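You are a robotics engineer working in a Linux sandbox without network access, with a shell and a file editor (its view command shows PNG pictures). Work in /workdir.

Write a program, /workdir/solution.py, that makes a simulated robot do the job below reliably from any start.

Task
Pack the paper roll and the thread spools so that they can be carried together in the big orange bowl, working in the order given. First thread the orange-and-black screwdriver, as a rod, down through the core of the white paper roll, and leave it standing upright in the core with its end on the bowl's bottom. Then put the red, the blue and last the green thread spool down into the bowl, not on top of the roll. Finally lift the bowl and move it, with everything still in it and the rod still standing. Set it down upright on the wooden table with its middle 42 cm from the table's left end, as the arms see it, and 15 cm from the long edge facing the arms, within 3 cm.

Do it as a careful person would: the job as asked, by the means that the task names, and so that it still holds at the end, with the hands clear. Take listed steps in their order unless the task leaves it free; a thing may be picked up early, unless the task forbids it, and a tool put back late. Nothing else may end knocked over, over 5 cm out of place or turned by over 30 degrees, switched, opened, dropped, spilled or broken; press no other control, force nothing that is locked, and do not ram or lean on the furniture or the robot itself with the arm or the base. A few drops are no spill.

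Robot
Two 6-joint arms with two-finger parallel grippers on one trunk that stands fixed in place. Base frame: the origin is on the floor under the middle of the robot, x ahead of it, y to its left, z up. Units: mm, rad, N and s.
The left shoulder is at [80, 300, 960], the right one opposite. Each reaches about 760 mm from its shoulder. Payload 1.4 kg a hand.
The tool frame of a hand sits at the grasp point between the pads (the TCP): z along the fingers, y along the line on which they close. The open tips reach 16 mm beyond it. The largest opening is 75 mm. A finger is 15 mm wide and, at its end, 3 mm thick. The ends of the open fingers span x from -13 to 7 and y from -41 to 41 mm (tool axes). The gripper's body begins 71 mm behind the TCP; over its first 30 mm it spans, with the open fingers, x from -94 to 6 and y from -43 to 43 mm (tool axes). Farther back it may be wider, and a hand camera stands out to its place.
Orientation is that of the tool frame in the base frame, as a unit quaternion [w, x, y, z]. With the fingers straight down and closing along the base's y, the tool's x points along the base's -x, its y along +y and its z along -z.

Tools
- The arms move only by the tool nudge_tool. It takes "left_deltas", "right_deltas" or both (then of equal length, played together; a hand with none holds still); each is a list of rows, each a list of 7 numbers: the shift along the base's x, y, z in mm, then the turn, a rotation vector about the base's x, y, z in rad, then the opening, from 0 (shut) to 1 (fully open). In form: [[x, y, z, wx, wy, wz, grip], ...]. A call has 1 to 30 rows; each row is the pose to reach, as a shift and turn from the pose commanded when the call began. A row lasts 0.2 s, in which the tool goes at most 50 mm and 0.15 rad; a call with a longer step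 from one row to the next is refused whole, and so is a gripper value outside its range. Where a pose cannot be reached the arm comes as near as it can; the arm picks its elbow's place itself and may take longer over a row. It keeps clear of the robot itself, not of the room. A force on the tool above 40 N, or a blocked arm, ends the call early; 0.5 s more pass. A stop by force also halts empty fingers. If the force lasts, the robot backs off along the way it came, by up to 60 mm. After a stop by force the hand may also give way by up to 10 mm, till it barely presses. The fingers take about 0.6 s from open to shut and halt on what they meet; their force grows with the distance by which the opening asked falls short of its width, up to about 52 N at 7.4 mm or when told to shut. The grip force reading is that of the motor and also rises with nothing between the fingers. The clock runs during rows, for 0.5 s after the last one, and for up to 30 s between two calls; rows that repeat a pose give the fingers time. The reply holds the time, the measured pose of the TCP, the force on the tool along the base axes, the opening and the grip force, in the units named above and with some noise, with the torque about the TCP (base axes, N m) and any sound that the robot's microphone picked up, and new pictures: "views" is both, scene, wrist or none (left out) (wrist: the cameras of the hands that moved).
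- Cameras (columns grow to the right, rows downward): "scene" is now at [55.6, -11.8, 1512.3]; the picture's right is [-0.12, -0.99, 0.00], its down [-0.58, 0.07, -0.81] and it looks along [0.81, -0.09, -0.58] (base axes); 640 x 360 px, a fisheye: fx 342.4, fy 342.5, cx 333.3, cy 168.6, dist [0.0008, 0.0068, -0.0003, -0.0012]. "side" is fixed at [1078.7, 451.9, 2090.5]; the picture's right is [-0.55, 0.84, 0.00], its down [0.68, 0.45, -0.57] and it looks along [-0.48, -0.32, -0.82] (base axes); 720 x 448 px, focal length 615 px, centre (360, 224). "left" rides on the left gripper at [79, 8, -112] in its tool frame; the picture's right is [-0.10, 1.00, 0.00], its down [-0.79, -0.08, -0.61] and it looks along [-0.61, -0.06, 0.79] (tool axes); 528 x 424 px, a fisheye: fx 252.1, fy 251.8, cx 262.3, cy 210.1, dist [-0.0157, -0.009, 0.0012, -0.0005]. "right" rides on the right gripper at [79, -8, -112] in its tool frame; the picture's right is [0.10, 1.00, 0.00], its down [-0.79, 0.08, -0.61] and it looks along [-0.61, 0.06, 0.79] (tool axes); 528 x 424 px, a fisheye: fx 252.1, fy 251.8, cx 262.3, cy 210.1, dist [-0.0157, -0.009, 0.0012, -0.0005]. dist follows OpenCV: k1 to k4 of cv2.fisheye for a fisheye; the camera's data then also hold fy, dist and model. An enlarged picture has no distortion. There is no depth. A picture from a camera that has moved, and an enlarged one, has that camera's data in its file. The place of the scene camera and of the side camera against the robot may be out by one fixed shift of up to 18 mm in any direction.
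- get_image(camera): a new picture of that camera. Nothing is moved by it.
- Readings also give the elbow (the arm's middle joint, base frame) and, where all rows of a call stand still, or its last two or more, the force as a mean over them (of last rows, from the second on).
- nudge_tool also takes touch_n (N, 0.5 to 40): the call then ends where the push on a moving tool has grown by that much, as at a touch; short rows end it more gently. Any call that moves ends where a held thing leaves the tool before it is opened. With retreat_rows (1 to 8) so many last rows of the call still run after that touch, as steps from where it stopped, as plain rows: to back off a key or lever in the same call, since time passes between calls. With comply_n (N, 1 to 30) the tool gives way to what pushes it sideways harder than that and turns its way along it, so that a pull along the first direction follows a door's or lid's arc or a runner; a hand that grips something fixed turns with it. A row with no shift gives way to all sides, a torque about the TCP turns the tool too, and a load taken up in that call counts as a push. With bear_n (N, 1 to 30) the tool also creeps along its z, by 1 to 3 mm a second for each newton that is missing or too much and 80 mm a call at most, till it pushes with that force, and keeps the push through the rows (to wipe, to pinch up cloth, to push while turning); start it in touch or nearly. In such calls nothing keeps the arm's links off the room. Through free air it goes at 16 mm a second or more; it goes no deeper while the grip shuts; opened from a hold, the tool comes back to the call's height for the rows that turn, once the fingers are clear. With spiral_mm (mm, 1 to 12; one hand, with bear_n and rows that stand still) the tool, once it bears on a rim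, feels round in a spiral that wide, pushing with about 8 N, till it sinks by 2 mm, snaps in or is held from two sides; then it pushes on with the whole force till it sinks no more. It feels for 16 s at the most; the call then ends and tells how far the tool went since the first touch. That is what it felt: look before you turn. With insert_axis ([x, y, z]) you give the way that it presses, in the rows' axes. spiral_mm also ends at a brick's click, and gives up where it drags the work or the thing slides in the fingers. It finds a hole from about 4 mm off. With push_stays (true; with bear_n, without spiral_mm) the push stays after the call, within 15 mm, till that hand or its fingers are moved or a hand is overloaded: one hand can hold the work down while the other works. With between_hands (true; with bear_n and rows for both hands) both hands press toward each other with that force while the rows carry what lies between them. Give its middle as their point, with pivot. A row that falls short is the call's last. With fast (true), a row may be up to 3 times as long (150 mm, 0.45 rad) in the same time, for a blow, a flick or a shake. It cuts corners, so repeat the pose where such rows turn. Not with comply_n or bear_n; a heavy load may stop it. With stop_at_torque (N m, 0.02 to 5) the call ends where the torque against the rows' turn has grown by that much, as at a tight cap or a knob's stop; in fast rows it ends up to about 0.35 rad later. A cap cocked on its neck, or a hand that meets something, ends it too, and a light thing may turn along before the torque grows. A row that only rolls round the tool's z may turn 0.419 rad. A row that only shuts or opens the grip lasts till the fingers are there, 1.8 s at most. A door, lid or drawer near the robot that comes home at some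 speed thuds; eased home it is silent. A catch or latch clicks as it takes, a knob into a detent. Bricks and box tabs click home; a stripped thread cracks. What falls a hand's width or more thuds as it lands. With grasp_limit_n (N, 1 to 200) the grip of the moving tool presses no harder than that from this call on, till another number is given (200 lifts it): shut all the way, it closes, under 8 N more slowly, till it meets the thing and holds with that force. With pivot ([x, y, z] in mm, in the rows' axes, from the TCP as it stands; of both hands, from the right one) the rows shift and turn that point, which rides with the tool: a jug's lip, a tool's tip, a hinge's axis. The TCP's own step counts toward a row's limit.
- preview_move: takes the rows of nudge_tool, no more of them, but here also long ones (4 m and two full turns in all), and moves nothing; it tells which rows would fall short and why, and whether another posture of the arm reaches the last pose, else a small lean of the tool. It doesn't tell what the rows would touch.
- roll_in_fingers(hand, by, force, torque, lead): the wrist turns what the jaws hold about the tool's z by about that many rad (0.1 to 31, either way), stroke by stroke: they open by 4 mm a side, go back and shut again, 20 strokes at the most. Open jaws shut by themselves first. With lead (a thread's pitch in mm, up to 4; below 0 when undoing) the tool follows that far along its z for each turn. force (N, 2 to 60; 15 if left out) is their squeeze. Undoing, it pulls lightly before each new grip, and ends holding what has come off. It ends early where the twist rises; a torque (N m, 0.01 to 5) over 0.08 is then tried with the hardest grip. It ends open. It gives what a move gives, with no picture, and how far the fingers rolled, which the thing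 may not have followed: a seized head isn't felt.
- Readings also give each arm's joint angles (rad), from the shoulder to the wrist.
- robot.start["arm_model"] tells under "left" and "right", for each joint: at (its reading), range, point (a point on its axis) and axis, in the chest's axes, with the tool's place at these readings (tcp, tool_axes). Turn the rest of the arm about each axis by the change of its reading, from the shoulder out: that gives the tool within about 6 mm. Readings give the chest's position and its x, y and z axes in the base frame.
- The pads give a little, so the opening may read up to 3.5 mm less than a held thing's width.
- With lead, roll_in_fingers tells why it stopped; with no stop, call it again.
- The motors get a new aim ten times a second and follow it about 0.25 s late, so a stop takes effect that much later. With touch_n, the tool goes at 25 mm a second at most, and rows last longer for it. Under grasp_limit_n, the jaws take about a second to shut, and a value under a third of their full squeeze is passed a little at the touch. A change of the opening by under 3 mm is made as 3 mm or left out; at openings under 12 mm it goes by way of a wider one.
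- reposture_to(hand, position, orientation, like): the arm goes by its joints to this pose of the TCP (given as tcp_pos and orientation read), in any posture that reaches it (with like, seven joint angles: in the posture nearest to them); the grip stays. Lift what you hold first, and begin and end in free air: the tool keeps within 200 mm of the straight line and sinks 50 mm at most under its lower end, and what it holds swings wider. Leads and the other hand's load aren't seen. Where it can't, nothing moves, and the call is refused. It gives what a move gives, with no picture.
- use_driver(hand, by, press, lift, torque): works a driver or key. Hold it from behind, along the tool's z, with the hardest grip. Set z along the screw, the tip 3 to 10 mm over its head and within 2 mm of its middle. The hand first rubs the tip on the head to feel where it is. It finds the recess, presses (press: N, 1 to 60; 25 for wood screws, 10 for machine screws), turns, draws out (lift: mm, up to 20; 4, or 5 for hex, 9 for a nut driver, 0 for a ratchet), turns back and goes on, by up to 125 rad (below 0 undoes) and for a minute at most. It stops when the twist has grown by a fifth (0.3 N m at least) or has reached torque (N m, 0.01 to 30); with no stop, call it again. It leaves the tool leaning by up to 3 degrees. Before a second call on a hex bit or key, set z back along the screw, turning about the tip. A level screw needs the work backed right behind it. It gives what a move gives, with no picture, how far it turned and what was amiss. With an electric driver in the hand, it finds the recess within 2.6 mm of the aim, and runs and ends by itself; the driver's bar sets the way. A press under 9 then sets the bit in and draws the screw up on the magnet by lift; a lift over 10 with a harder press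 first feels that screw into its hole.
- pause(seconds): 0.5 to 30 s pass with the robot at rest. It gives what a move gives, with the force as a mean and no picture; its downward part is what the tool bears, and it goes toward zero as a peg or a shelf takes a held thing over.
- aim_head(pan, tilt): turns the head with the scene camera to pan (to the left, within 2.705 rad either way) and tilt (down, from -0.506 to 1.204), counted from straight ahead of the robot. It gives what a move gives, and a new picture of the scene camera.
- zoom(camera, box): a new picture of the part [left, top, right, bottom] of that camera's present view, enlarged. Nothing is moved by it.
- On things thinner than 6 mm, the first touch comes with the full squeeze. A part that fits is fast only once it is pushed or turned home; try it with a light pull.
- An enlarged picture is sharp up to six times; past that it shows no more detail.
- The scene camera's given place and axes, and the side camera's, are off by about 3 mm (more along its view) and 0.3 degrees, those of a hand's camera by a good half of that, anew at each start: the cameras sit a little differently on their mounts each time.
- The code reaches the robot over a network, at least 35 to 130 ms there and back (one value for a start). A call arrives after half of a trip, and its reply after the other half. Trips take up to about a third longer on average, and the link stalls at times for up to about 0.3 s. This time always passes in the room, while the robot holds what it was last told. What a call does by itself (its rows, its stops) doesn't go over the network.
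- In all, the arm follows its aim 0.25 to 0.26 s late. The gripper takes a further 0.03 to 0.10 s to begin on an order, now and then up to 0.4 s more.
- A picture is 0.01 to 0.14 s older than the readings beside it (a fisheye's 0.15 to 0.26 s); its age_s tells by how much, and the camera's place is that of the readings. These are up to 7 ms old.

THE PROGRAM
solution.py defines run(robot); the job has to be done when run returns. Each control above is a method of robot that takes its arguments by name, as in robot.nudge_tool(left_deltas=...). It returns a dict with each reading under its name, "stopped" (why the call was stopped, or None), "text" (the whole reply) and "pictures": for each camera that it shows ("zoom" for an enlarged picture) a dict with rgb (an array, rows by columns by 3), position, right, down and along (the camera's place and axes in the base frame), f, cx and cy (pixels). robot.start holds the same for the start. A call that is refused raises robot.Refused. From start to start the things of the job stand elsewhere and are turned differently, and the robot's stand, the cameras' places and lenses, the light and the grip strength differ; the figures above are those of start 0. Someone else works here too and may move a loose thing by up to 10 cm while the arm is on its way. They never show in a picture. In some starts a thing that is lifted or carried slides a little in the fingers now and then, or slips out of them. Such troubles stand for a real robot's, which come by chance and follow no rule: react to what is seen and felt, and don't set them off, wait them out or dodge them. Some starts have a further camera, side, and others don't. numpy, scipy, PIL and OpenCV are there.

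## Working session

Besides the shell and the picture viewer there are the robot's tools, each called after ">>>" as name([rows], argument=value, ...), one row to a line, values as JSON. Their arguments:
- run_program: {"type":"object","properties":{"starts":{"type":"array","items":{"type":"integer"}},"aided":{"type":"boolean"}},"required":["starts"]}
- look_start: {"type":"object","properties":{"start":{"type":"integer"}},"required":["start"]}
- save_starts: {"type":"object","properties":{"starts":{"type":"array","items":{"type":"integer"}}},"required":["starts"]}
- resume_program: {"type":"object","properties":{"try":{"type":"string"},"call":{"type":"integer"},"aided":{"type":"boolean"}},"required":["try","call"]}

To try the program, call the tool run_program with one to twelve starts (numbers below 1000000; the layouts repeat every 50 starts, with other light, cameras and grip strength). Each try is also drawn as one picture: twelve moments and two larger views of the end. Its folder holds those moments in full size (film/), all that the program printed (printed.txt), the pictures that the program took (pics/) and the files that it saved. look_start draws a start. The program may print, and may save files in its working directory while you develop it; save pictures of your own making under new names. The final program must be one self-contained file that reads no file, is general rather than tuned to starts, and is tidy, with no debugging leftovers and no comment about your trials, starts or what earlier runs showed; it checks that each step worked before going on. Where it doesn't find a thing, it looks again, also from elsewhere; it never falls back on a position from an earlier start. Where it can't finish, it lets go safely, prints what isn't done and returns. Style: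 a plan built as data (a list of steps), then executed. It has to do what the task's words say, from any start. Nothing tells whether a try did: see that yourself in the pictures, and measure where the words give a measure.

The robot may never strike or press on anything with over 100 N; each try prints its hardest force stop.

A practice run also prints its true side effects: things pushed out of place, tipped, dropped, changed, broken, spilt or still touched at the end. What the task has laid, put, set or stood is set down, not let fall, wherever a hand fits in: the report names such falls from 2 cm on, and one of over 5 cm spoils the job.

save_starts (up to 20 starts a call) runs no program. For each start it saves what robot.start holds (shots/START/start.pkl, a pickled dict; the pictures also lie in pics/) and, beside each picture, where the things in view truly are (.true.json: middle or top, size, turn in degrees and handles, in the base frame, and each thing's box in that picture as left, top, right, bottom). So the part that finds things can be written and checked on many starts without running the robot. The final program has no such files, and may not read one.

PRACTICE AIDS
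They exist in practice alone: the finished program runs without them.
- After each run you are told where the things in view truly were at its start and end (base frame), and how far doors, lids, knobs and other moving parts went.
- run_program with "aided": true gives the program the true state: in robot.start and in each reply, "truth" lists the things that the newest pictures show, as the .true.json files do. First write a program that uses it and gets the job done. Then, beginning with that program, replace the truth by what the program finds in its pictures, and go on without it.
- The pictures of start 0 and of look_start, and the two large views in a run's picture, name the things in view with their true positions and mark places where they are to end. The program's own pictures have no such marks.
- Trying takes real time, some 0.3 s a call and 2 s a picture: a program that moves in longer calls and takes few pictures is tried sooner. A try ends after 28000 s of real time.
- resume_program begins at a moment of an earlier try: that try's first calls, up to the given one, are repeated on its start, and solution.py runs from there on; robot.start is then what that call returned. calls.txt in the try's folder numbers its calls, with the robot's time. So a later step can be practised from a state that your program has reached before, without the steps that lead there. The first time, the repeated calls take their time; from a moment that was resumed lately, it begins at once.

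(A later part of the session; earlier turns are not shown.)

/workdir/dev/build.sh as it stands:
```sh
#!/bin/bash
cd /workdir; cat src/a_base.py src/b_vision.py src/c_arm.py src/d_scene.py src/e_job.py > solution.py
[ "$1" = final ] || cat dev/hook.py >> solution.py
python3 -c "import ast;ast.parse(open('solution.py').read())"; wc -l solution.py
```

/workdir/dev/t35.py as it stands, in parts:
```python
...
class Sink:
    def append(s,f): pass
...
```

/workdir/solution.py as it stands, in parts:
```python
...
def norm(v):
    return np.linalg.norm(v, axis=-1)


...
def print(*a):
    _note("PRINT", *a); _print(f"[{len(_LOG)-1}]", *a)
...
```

```bash
cd /workdir && cat dev/tt.sh; sed -n 1,60p dev/replay.py
```

```text
#!/bin/bash
# tt.sh run from to : compact trace
awk -v a=$2 -v b=$3 '{n=substr($1,2,length($1)-2)+0; if(n>=a&&n<=b)print}' /workdir/runs/$1/trace.txt | grep -v "fit roll_edges" | sed -E 's/ +/ /g; s/\[ /[/g; s/ \]/]/g; s/(thread_rod|pack_spool|carry_bowl|survey)>//; s/>descend>/>desc>/' | cut -c1-${4:-210}
import sys,pickle,cv2,numpy as np,io,contextlib,types
sys.path.insert(0,'/workdir/dev'); from mont import montage
def unpack(r):
    r=dict(r)
    if r.get('pictures'): r['pictures']={k:{**p,'rgb':cv2.imdecode(p['rgb'],1)} for k,p in r['pictures'].items()}
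    return r
class End(BaseException): pass
class Fake:
    class Refused(Exception): pass
    def __init__(s,L,stop=None): s.L=L; s.i=0; s.start=unpack(L[0][2]); s.stop=stop
    def __getattr__(s,name):
        def f(**kw):
            s.i+=1
            if s.i>=len(s.L) or s.L[s.i][0]!=name or (s.stop and s.i>s.stop): raise End()
            if 'refused' in s.L[s.i][2]: raise Fake.Refused(s.L[s.i][2]['refused'])
            return unpack(s.L[s.i][2])
        return f
def replay(run,src=None,stop=None):
    L=pickle.load(open(run+'/log.pkl','rb')); M=types.ModuleType('sol'); sys.modules['sol']=M; G=M.__dict__
    exec(compile(open(src or run+'/solution.py').read(),'sol','exec'),G); G['_KEEP']=True
    init=G['Job'].__init__
    def keep(self,r): init(self,r); G['JOB']=self
    G['Job'].__init__=keep
    try:
        with contextlib.redirect_stdout(io.StringIO()): G['run'](Fake(L,stop))
    except End: pass
    return G,L
def overlay(G,fit,size=420,crop=True):
    i,edges,v0,p0,v1,p1,su=fit
    im=(255*(np.clip(v1.rgb,0,255)/255)**0.7).astype(np.uint8)
    if getattr(v1,'hidden',None) is not None: im[v1.hidden>0]=im[v1.hidden>0]*0.7+np.array([0,0,70])
    P=[np.concatenate([v.project(e[1]) for e in G['placed_edges'](edges,p,v)]) for v,p in((v0,p0),(v1,p1))]
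    o=np.zeros(2); side=max(im.shape[:2])
    if crop:
        A=np.clip(np.concatenate(P),0,v1.size); c=(A.min(0)+A.max(0))/2; side=min((A.max(0)-A.min(0)).max()*1.25+30,side); o=c-side/2
    k=size/side; im=cv2.warpAffine(im,np.array([[k,0,-o[0]*k+(k-1)/2],[0,k,-o[1]*k+(k-1)/2]]),(size,size))
    for pts,col in zip(P,((255,0,255),(0,255,0))):
        for p in pts: cv2.circle(im,tuple(np.clip((p-o)*k,-9,9999).astype(int)),1,col,-1)
    return im
if __name__=='__main__':
    ids=[int(a) for a in sys.argv[2:]]; G,L=replay(sys.argv[1],stop=max(ids)+1)
    F=[f for f in G['_FITS'] if f[0] in ids and f[1].__name__!='roll_edges']
    montage([overlay(G,f) for f in F],3,'dev/m.png',[f'{f[0]} {f[6]:.2f}' for f in F])
```

```bash
cd /workdir && dev/build.sh final && tail -12 solution.py && md5sum solution.py && cp solution.py solution_final_v22.bak
```

```text
2043 solution.py
        return False
    return True


def run(robot):
    job = Job(robot)
    for index, step in enumerate(PLAN):
        if not job.perform(step):
            succeeds(job.let_go, "let go")
            print("Not done:", "; ".join(left["says"] for left in PLAN[index:]))
            return
    print("Done.")
1e80a43a6b69d48623fb7a4507c969a6  solution.py
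```

>>> run_program(starts=[40,41,42,43,44,45,46,47,48,49])

```text
start 40: the program ran to its end; ended at 386 s after 197 calls; force stops 0; side effects: none; picture: runs/036_start40/film.png
truly, at the start (base frame, mm): cross screwdriver middle [527.0, -304.0, 915.0], turned 100.0 degrees; red thread spool middle [536.0, 273.0, 922.0], turned 9.0 degrees; plastic bowl middle [500.0, -14.0, 951.0], turned 90.0 degrees; blue thread spool middle [511.0, 212.0, 922.0], turned -156.0 degrees; green thread spool middle [456.0, 177.0, 922.0], turned 100.0 degrees; table edge top [485.0, -450.0, 900.0], turned 90.0 degrees; toilet roll middle [500.0, -14.0, 956.0], turned 90.0 degrees; lettuce leaf middle [700.0, 226.0, 915.0], turned 94.0 degrees; green mug middle [704.0, -312.0, 945.0], turned -110.0 degrees; whole milk bottle middle [690.0, -444.0, 994.0], turned -90.0 degrees; salad dish middle [700.0, 136.0, 912.0], turned 90.0 degrees; lettuce leaf middle [700.0, 136.0, 915.0], turned 90.0 degrees; water jug middle [718.0, 397.0, 980.0], turned -95.0 degrees
truly, at the end (base frame, mm): cross screwdriver middle [511.0, 85.0, 1007.0], turned -139.0 degrees; mixbowl top [499.0, 78.0, 907.0], turned 91.0 degrees; red thread spool middle [444.0, 117.0, 952.0], turned 46.0 degrees; plastic bowl middle [499.0, 78.0, 951.0], turned 91.0 degrees; blue thread spool middle [433.0, 67.0, 953.0], turned -95.0 degrees; green thread spool middle [483.0, 143.0, 953.0], turned 117.0 degrees; table edge top [485.0, -450.0, 900.0], turned 90.0 degrees
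Done.

start 41: the program ran to its end; ended at 464 s after 229 calls; force stops 0; side effects: none; picture: runs/036_start41/film.png
truly, at the start (base frame, mm): cross screwdriver middle [535.0, -340.0, 915.0], turned 161.0 degrees; mixbowl top [528.0, -100.0, 907.0], turned 90.0 degrees; red thread spool middle [581.0, 265.0, 922.0], turned 110.0 degrees; plastic bowl middle [528.0, -100.0, 951.0], turned 90.0 degrees; blue thread spool middle [508.0, 106.0, 922.0], turned 109.0 degrees; green thread spool middle [505.0, 250.0, 922.0], turned -106.0 degrees; table edge top [485.0, -500.0, 900.0], turned 90.0 degrees; toilet roll middle [528.0, -100.0, 956.0], turned 90.0 degrees; green mug middle [732.0, -398.0, 945.0], turned -110.0 degrees; water jug middle [746.0, 311.0, 980.0], turned -95.0 degrees
truly, at the end (base frame, mm): cross screwdriver middle [507.0, 37.0, 1007.0], turned -162.0 degrees; mixbowl top [496.0, 29.0, 907.0], turned 90.0 degrees; red thread spool middle [445.0, 71.0, 951.0], turned 141.0 degrees; plastic bowl middle [496.0, 29.0, 951.0], turned 90.0 degrees; blue thread spool middle [479.0, 94.0, 954.0], turned 98.0 degrees; green thread spool middle [429.0, 34.0, 953.0], turned -46.0 degrees; table edge top [485.0, -500.0, 900.0], turned 90.0 degrees
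truly, parts that move: frother button slides from 0 (shut) to 3 (open) mm: -0 at the start, -0 to -0 on the way, -0 at the end
stand the screwdriver in the roll's core: it is no longer where it was
Done.

start 42: the program ran to its end; ended at 387 s after 197 calls; force stops 0; side effects: none; picture: runs/036_start42/film.png
truly, at the start (base frame, mm): cross screwdriver middle [493.0, -437.0, 915.0], turned -61.0 degrees; mixbowl top [500.0, -101.0, 907.0], turned 90.0 degrees; red thread spool middle [422.0, 259.0, 922.0], turned 180.0 degrees; plastic bowl middle [500.0, -101.0, 951.0], turned 90.0 degrees; blue thread spool middle [564.0, 219.0, 922.0], turned 133.0 degrees; green thread spool middle [433.0, 178.0, 922.0], turned -106.0 degrees; table edge top [485.0, -450.0, 900.0], turned 90.0 degrees; water jug middle [718.0, 310.0, 980.0], turned -95.0 degrees; lettuce leaf middle [700.0, 139.0, 915.0], turned 94.0 degrees; whole milk bottle middle [690.0, -531.0, 994.0], turned -90.0 degrees; toilet roll middle [500.0, -101.0, 956.0], turned 90.0 degrees
truly, at the end (base frame, mm): cross screwdriver middle [508.0, 88.0, 1007.0], turned -160.0 degrees; mixbowl top [496.0, 82.0, 907.0], turned 92.0 degrees; red thread spool middle [444.0, 124.0, 952.0], turned -140.0 degrees; plastic bowl middle [496.0, 82.0, 951.0], turned 92.0 degrees; blue thread spool middle [479.0, 147.0, 954.0], turned 88.0 degrees; green thread spool middle [430.0, 86.0, 953.0], turned -22.0 degrees; table edge top [485.0, -450.0, 900.0], turned 90.0 degrees; lid middle [690.0, -531.0, 1083.0], turned -90.0 degrees; whole milk bottle middle [690.0, -531.0, 994.0], turned -90.0 degrees
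Done.

start 43: the program ran to its end; ended at 450 s after 232 calls; force stops 0; side effects: none; picture: runs/036_start43/film.png
truly, at the start (base frame, mm): cross screwdriver middle [504.0, -412.0, 915.0], turned -110.0 degrees; mixbowl top [600.0, -180.0, 907.0], turned 90.0 degrees; red thread spool middle [636.0, -4.0, 922.0], turned 32.0 degrees; plastic bowl middle [600.0, -180.0, 951.0], turned 90.0 degrees; blue thread spool middle [482.0, 23.0, 922.0], turned -59.0 degrees; green thread spool middle [558.0, 258.0, 922.0], turned 124.0 degrees; table edge top [585.0, -550.0, 900.0], turned 90.0 degrees; water jug middle [818.0, 231.0, 980.0], turned -95.0 degrees
truly, at the end (base frame, mm): cross screwdriver middle [612.0, -19.0, 1008.0], turned -175.0 degrees; mixbowl top [598.0, -18.0, 907.0], turned 88.0 degrees; red thread spool middle [533.0, -29.0, 952.0], turned 30.0 degrees; plastic bowl middle [598.0, -18.0, 951.0], turned 88.0 degrees; blue thread spool middle [545.0, 23.0, 953.0], turned -78.0 degrees; green thread spool middle [557.0, -70.0, 952.0], turned -145.0 degrees; table edge top [585.0, -550.0, 900.0], turned 90.0 degrees
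stand the screwdriver in the roll's core: it is no longer where it was
Done.

start 44: the program ran to its end; ended at 410 s after 221 calls; force stops 0; side effects: none; picture: runs/036_start44/film.png
truly, at the start (base frame, mm): cross screwdriver middle [556.0, -273.0, 915.0], turned 14.0 degrees; red thread spool middle [603.0, 160.0, 922.0], turned 80.0 degrees; plastic bowl middle [550.0, -46.0, 951.0], turned 90.0 degrees; blue thread spool middle [455.0, 296.0, 922.0], turned 114.0 degrees; green thread spool middle [541.0, 272.0, 922.0], turned 115.0 degrees; table edge top [535.0, -400.0, 900.0], turned 90.0 degrees; toilet roll middle [550.0, -46.0, 956.0], turned 90.0 degrees
truly, at the end (base frame, mm): cross screwdriver middle [571.0, 144.0, 1007.0], turned -160.0 degrees; mixbowl top [559.0, 137.0, 907.0], turned 87.0 degrees; red thread spool middle [516.0, 186.0, 951.0], turned 60.0 degrees; plastic bowl middle [559.0, 137.0, 951.0], turned 87.0 degrees; blue thread spool middle [493.0, 144.0, 953.0], turned 160.0 degrees; green thread spool middle [550.0, 203.0, 953.0], turned 110.0 degrees; table edge top [535.0, -400.0, 900.0], turned 90.0 degrees
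stand the screwdriver in the roll's core: it is no longer where it was
Done.

start 45: the program ran to its end; ended at 430 s after 220 calls; force stops 0; side effects: none; picture: runs/036_start45/film.png
truly, at the start (base frame, mm): cross screwdriver middle [544.0, -291.0, 915.0], turned 43.0 degrees; mixbowl top [565.0, -50.0, 907.0], turned 90.0 degrees; red thread spool middle [556.0, 215.0, 922.0], turned 61.0 degrees; plastic bowl middle [565.0, -50.0, 951.0], turned 90.0 degrees; blue thread spool middle [502.0, 183.0, 922.0], turned -147.0 degrees; green thread spool middle [485.0, 382.0, 922.0], turned -78.0 degrees; table edge top [485.0, -450.0, 900.0], turned 90.0 degrees; toilet roll middle [565.0, -50.0, 956.0], turned 90.0 degrees
truly, at the end (base frame, mm): cross screwdriver middle [514.0, 83.0, 1007.0], turned -132.0 degrees; mixbowl top [501.0, 80.0, 907.0], turned 90.0 degrees; red thread spool middle [444.0, 115.0, 953.0], turned 21.0 degrees; plastic bowl middle [501.0, 80.0, 951.0], turned 90.0 degrees; blue thread spool middle [434.0, 74.0, 954.0], turned -69.0 degrees; green thread spool middle [471.0, 138.0, 951.0], turned -75.0 degrees; table edge top [485.0, -450.0, 900.0], turned 90.0 degrees
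truly, parts that move: spinner lid turns from 0 (shut) to 100 (open) degrees: -0 at the start, -0 to -0 on the way, -0 at the end; spinner crank turns from 0 (shut) to 360 (open) degrees: -0 at the start, -0 to -0 on the way, -0 at the end
carry the bowl to its place: the bowl has slid in the fingers
Done.

start 46: the program ran to its end; ended at 503 s after 249 calls; force stops 0; side effects: none; picture: runs/036_start46/film.png
truly, at the start (base frame, mm): cross screwdriver middle [621.0, -381.0, 915.0], turned -166.0 degrees; mixbowl top [590.0, -100.0, 907.0], turned 90.0 degrees; red thread spool middle [661.0, 245.0, 922.0], turned -132.0 degrees; plastic bowl middle [590.0, -100.0, 951.0], turned 90.0 degrees; blue thread spool middle [545.0, 95.0, 922.0], turned -73.0 degrees; green thread spool middle [520.0, 300.0, 922.0], turned -30.0 degrees; table edge top [535.0, -500.0, 900.0], turned 90.0 degrees; toilet roll middle [590.0, -100.0, 956.0], turned 90.0 degrees
truly, at the end (base frame, mm): cross screwdriver middle [560.0, 28.0, 1007.0], turned 149.0 degrees; mixbowl top [547.0, 31.0, 907.0], turned 94.0 degrees; red thread spool middle [492.0, 70.0, 953.0], turned -172.0 degrees; plastic bowl middle [547.0, 31.0, 951.0], turned 94.0 degrees; blue thread spool middle [485.0, 8.0, 952.0], turned -84.0 degrees; green thread spool middle [518.0, -30.0, 953.0], turned -3.0 degrees; table edge top [535.0, -500.0, 900.0], turned 90.0 degrees
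truly, parts that move: frother button slides from 0 (shut) to 3 (open) mm: -0 at the start, -0 to -0 on the way, -0 at the end
put the green spool into the bowl: it is no longer where it was
carry the bowl to its place: the bowl has slid in the fingers
Done.

start 47: the program ran to its end; ended at 417 s after 213 calls; force stops 0; side effects: none; picture: runs/036_start47/film.png
truly, at the start (base frame, mm): cross screwdriver middle [543.0, -346.0, 915.0], turned 80.0 degrees; mixbowl top [550.0, -60.0, 907.0], turned 90.0 degrees; red thread spool middle [654.0, 341.0, 922.0], turned -10.0 degrees; plastic bowl middle [550.0, -60.0, 951.0], turned 90.0 degrees; blue thread spool middle [574.0, 237.0, 922.0], turned 55.0 degrees; green thread spool middle [539.0, 337.0, 922.0], turned -41.0 degrees; table edge top [535.0, -400.0, 900.0], turned 90.0 degrees; toilet roll middle [550.0, -60.0, 956.0], turned 90.0 degrees
truly, at the end (base frame, mm): cross screwdriver middle [537.0, 133.0, 1006.0], turned 4.0 degrees; mixbowl top [553.0, 125.0, 907.0], turned 94.0 degrees; red thread spool middle [499.0, 163.0, 952.0], turned -26.0 degrees; plastic bowl middle [553.0, 125.0, 951.0], turned 94.0 degrees; blue thread spool middle [521.0, 183.0, 951.0], turned 55.0 degrees; green thread spool middle [495.0, 93.0, 954.0], turned 9.0 degrees; table edge top [535.0, -400.0, 900.0], turned 90.0 degrees
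stand the screwdriver in the roll's core: it is no longer where it was
Done.

start 48: the program ran to its end; ended at 404 s after 210 calls; force stops 0; side effects: none; picture: runs/036_start48/film.png
truly, at the start (base frame, mm): cross screwdriver middle [520.0, -341.0, 915.0], turned -93.0 degrees; mixbowl top [550.0, 1.0, 907.0], turned 90.0 degrees; red thread spool middle [515.0, 412.0, 922.0], turned 124.0 degrees; plastic bowl middle [550.0, 1.0, 951.0], turned 90.0 degrees; blue thread spool middle [424.0, 152.0, 922.0], turned -84.0 degrees; green thread spool middle [596.0, 361.0, 922.0], turned -134.0 degrees; table edge top [535.0, -450.0, 900.0], turned 90.0 degrees; whole milk bottle middle [740.0, -429.0, 994.0], turned -90.0 degrees; toilet roll middle [550.0, 1.0, 956.0], turned 90.0 degrees; egg middle [752.0, -630.0, 937.0], turned -179.0 degrees; lid middle [740.0, -429.0, 1083.0], turned -90.0 degrees; egg tray middle [750.0, -679.0, 912.0], turned 90.0 degrees; egg middle [750.0, -682.0, 935.0], turned -179.0 degrees; green mug middle [754.0, -297.0, 945.0], turned -110.0 degrees; lettuce leaf middle [750.0, 241.0, 915.0], turned 94.0 degrees
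truly, at the end (base frame, mm): cross screwdriver middle [559.0, 86.0, 1007.0], turned -159.0 degrees; mixbowl top [548.0, 78.0, 907.0], turned 95.0 degrees; red thread spool middle [488.0, 106.0, 954.0], turned 103.0 degrees; plastic bowl middle [548.0, 78.0, 951.0], turned 95.0 degrees; blue thread spool middle [521.0, 139.0, 953.0], turned -56.0 degrees; green thread spool middle [484.0, 58.0, 952.0], turned -97.0 degrees; table edge top [535.0, -450.0, 900.0], turned 90.0 degrees
put the red spool into the bowl: it is no longer where it was
Done.

start 49: the program ran to its end; ended at 407 s after 213 calls; force stops 0; side effects: none; picture: runs/036_start49/film.png
truly, at the start (base frame, mm): cross screwdriver middle [523.0, -277.0, 915.0], turned -32.0 degrees; mixbowl top [500.0, -84.0, 907.0], turned 90.0 degrees; red thread spool middle [522.0, 230.0, 922.0], turned 63.0 degrees; plastic bowl middle [500.0, -84.0, 951.0], turned 90.0 degrees; blue thread spool middle [549.0, 161.0, 922.0], turned -144.0 degrees; green thread spool middle [489.0, 95.0, 922.0], turned -120.0 degrees; table edge top [485.0, -450.0, 900.0], turned 90.0 degrees; toilet roll middle [500.0, -84.0, 956.0], turned 90.0 degrees; green mug middle [704.0, -382.0, 945.0], turned -110.0 degrees; lettuce leaf middle [700.0, 156.0, 915.0], turned 94.0 degrees; water jug middle [718.0, 327.0, 980.0], turned -95.0 degrees; whole milk bottle middle [690.0, -514.0, 994.0], turned -90.0 degrees
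truly, at the end (base frame, mm): cross screwdriver middle [509.0, 84.0, 1008.0], turned -157.0 degrees; mixbowl top [497.0, 79.0, 907.0], turned 92.0 degrees; red thread spool middle [444.0, 120.0, 952.0], turned 95.0 degrees; plastic bowl middle [497.0, 79.0, 951.0], turned 92.0 degrees; blue thread spool middle [430.0, 75.0, 954.0], turned -69.0 degrees; green thread spool middle [481.0, 145.0, 954.0], turned -93.0 degrees; table edge top [485.0, -450.0, 900.0], turned 90.0 degrees; lid middle [690.0, -514.0, 1083.0], turned -90.0 degrees
stand the screwdriver in the roll's core: stopped in row 4 (right hand): the held thing left the tool; the commanded pose is now the measured one
Done.
```

```bash
cd /workdir && ls runs/036_start40 runs/036_start40/film | head -40; python3 - <<'E'
from PIL import Image, ImageDraw
import numpy as np
tiles=[]
for s in range(40,50):
    im=Image.open(f'runs/036_start{s}/film.png').convert('RGB')
    t=im.crop((960,410,1280,590)).crop((40,10,280,150)).resize((480,280),Image.LANCZOS)
    ImageDraw.Draw(t).text((4,4),str(s),fill=(255,255,0)); tiles.append(t)
M=Image.new('RGB',(480*3,280*4))
for i,t in enumerate(tiles): M.paste(t,(480*(i%3),280*(i//3)))
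M.save('dev/ends_final.png')
E={40:((485,-450),(499,78)),41:((485,-500),(496,29)),42:((485,-450),(496,82)),43:((585,-550),(598,-18)),44:((535,-400),(559,137)),45:((485,-450),(501,80)),46:((535,-500),(547,31)),47:((535,-400),(553,125)),48:((535,-450),(548,78)),49:((485,-450),(497,79))}
for s,(t,b) in E.items():
    t,b=np.array(t),np.array(b)
    print(s,'from mark %.0f'%np.linalg.norm(b-t-(5,530)),'from 150/420 off the visible edges %.0f'%np.linalg.norm(b-t-(25,530)))
E
md5sum solution.py
```

```text
runs/036_start40:
calls.txt
film
film.png
pics
printed.txt
solution.py

runs/036_start40/film:
00_0s.png
01_12s.png
02_38s.png
03_61s.png
04_93s.png
05_111s.png
06_143s.png
07_176s.png
08_219s.png
09_264s.png
10_338s.png
11_386s.png
40 from mark 9 from 150/420 off the visible edges 11
41 from mark 6 from 150/420 off the visible edges 14
42 from mark 6 from 150/420 off the visible edges 14
43 from mark 8 from 150/420 off the visible edges 12
44 from mark 20 from 150/420 off the visible edges 7
45 from mark 11 from 150/420 off the visible edges 9
46 from mark 7 from 150/420 off the visible edges 13
47 from mark 14 from 150/420 off the visible edges 9
48 from mark 8 from 150/420 off the visible edges 12
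49 from mark 7 from 150/420 off the visible edges 13
1e80a43a6b69d48623fb7a4507c969a6  solution.py
```

View /workdir/dev/ends_final.png

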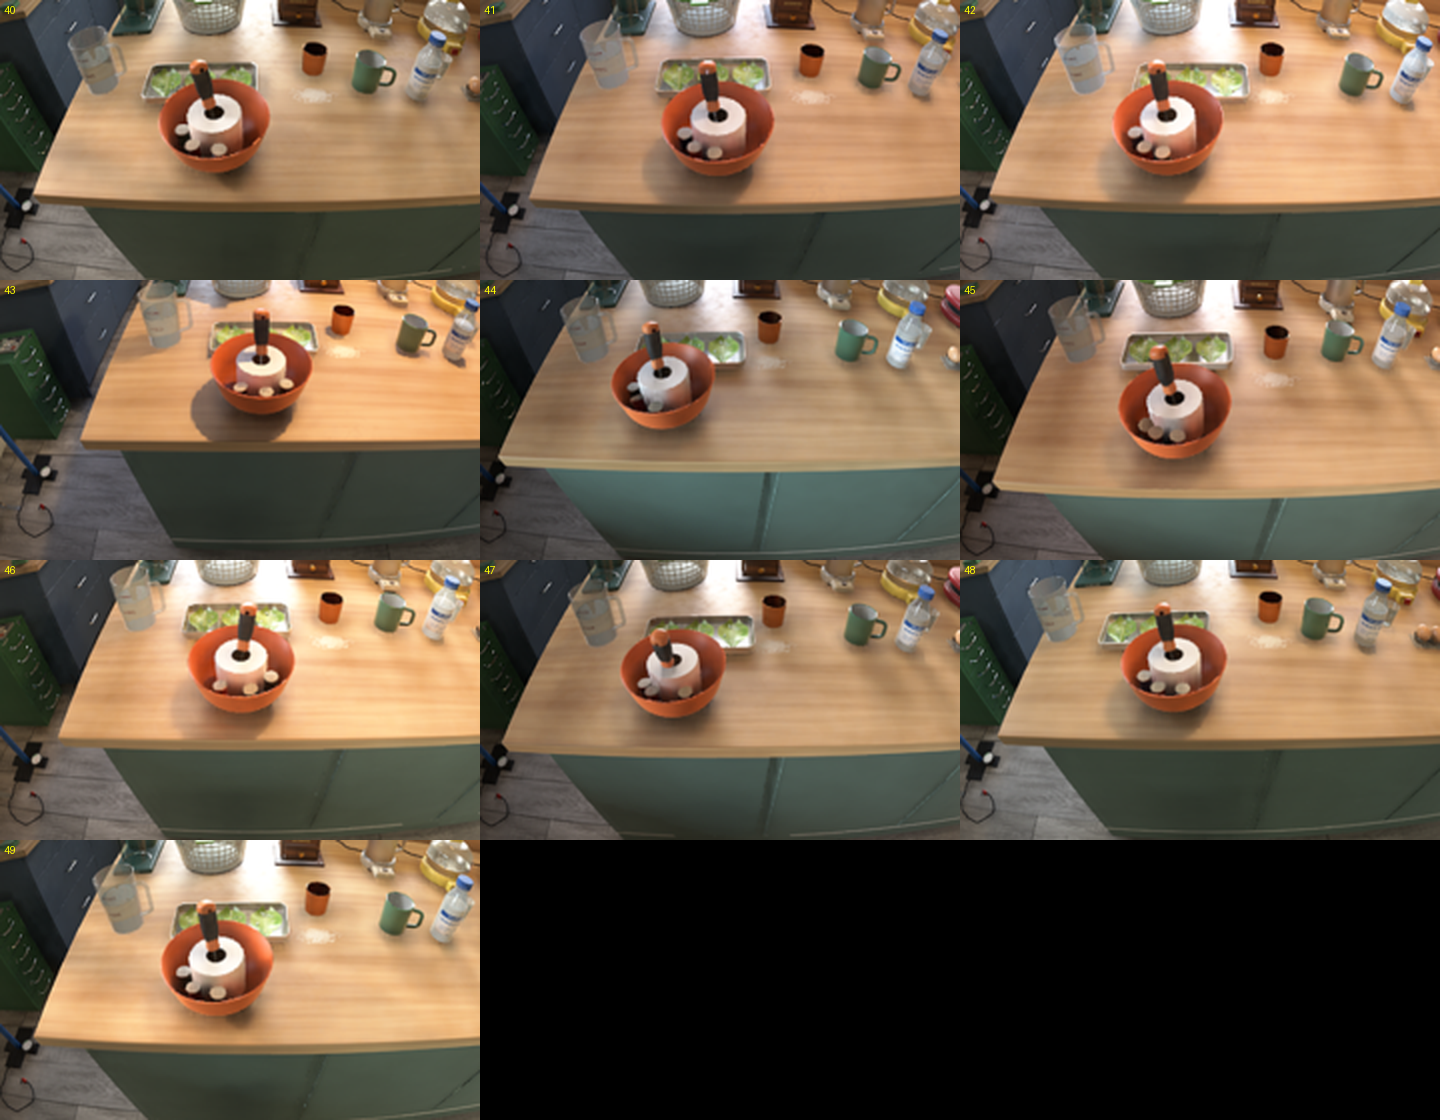

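View /workdir/runs/036_start49/film.png

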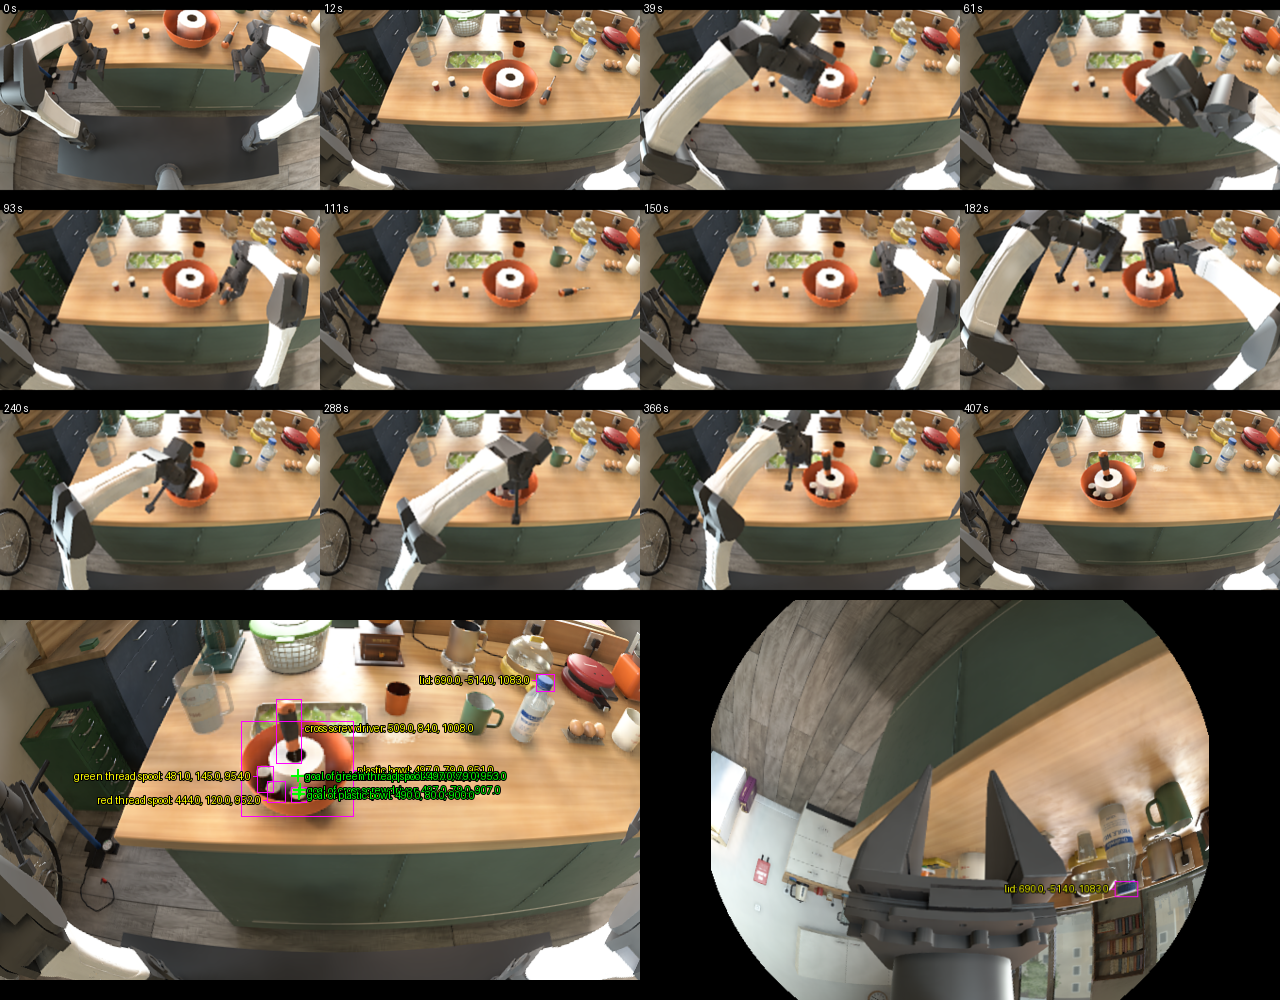

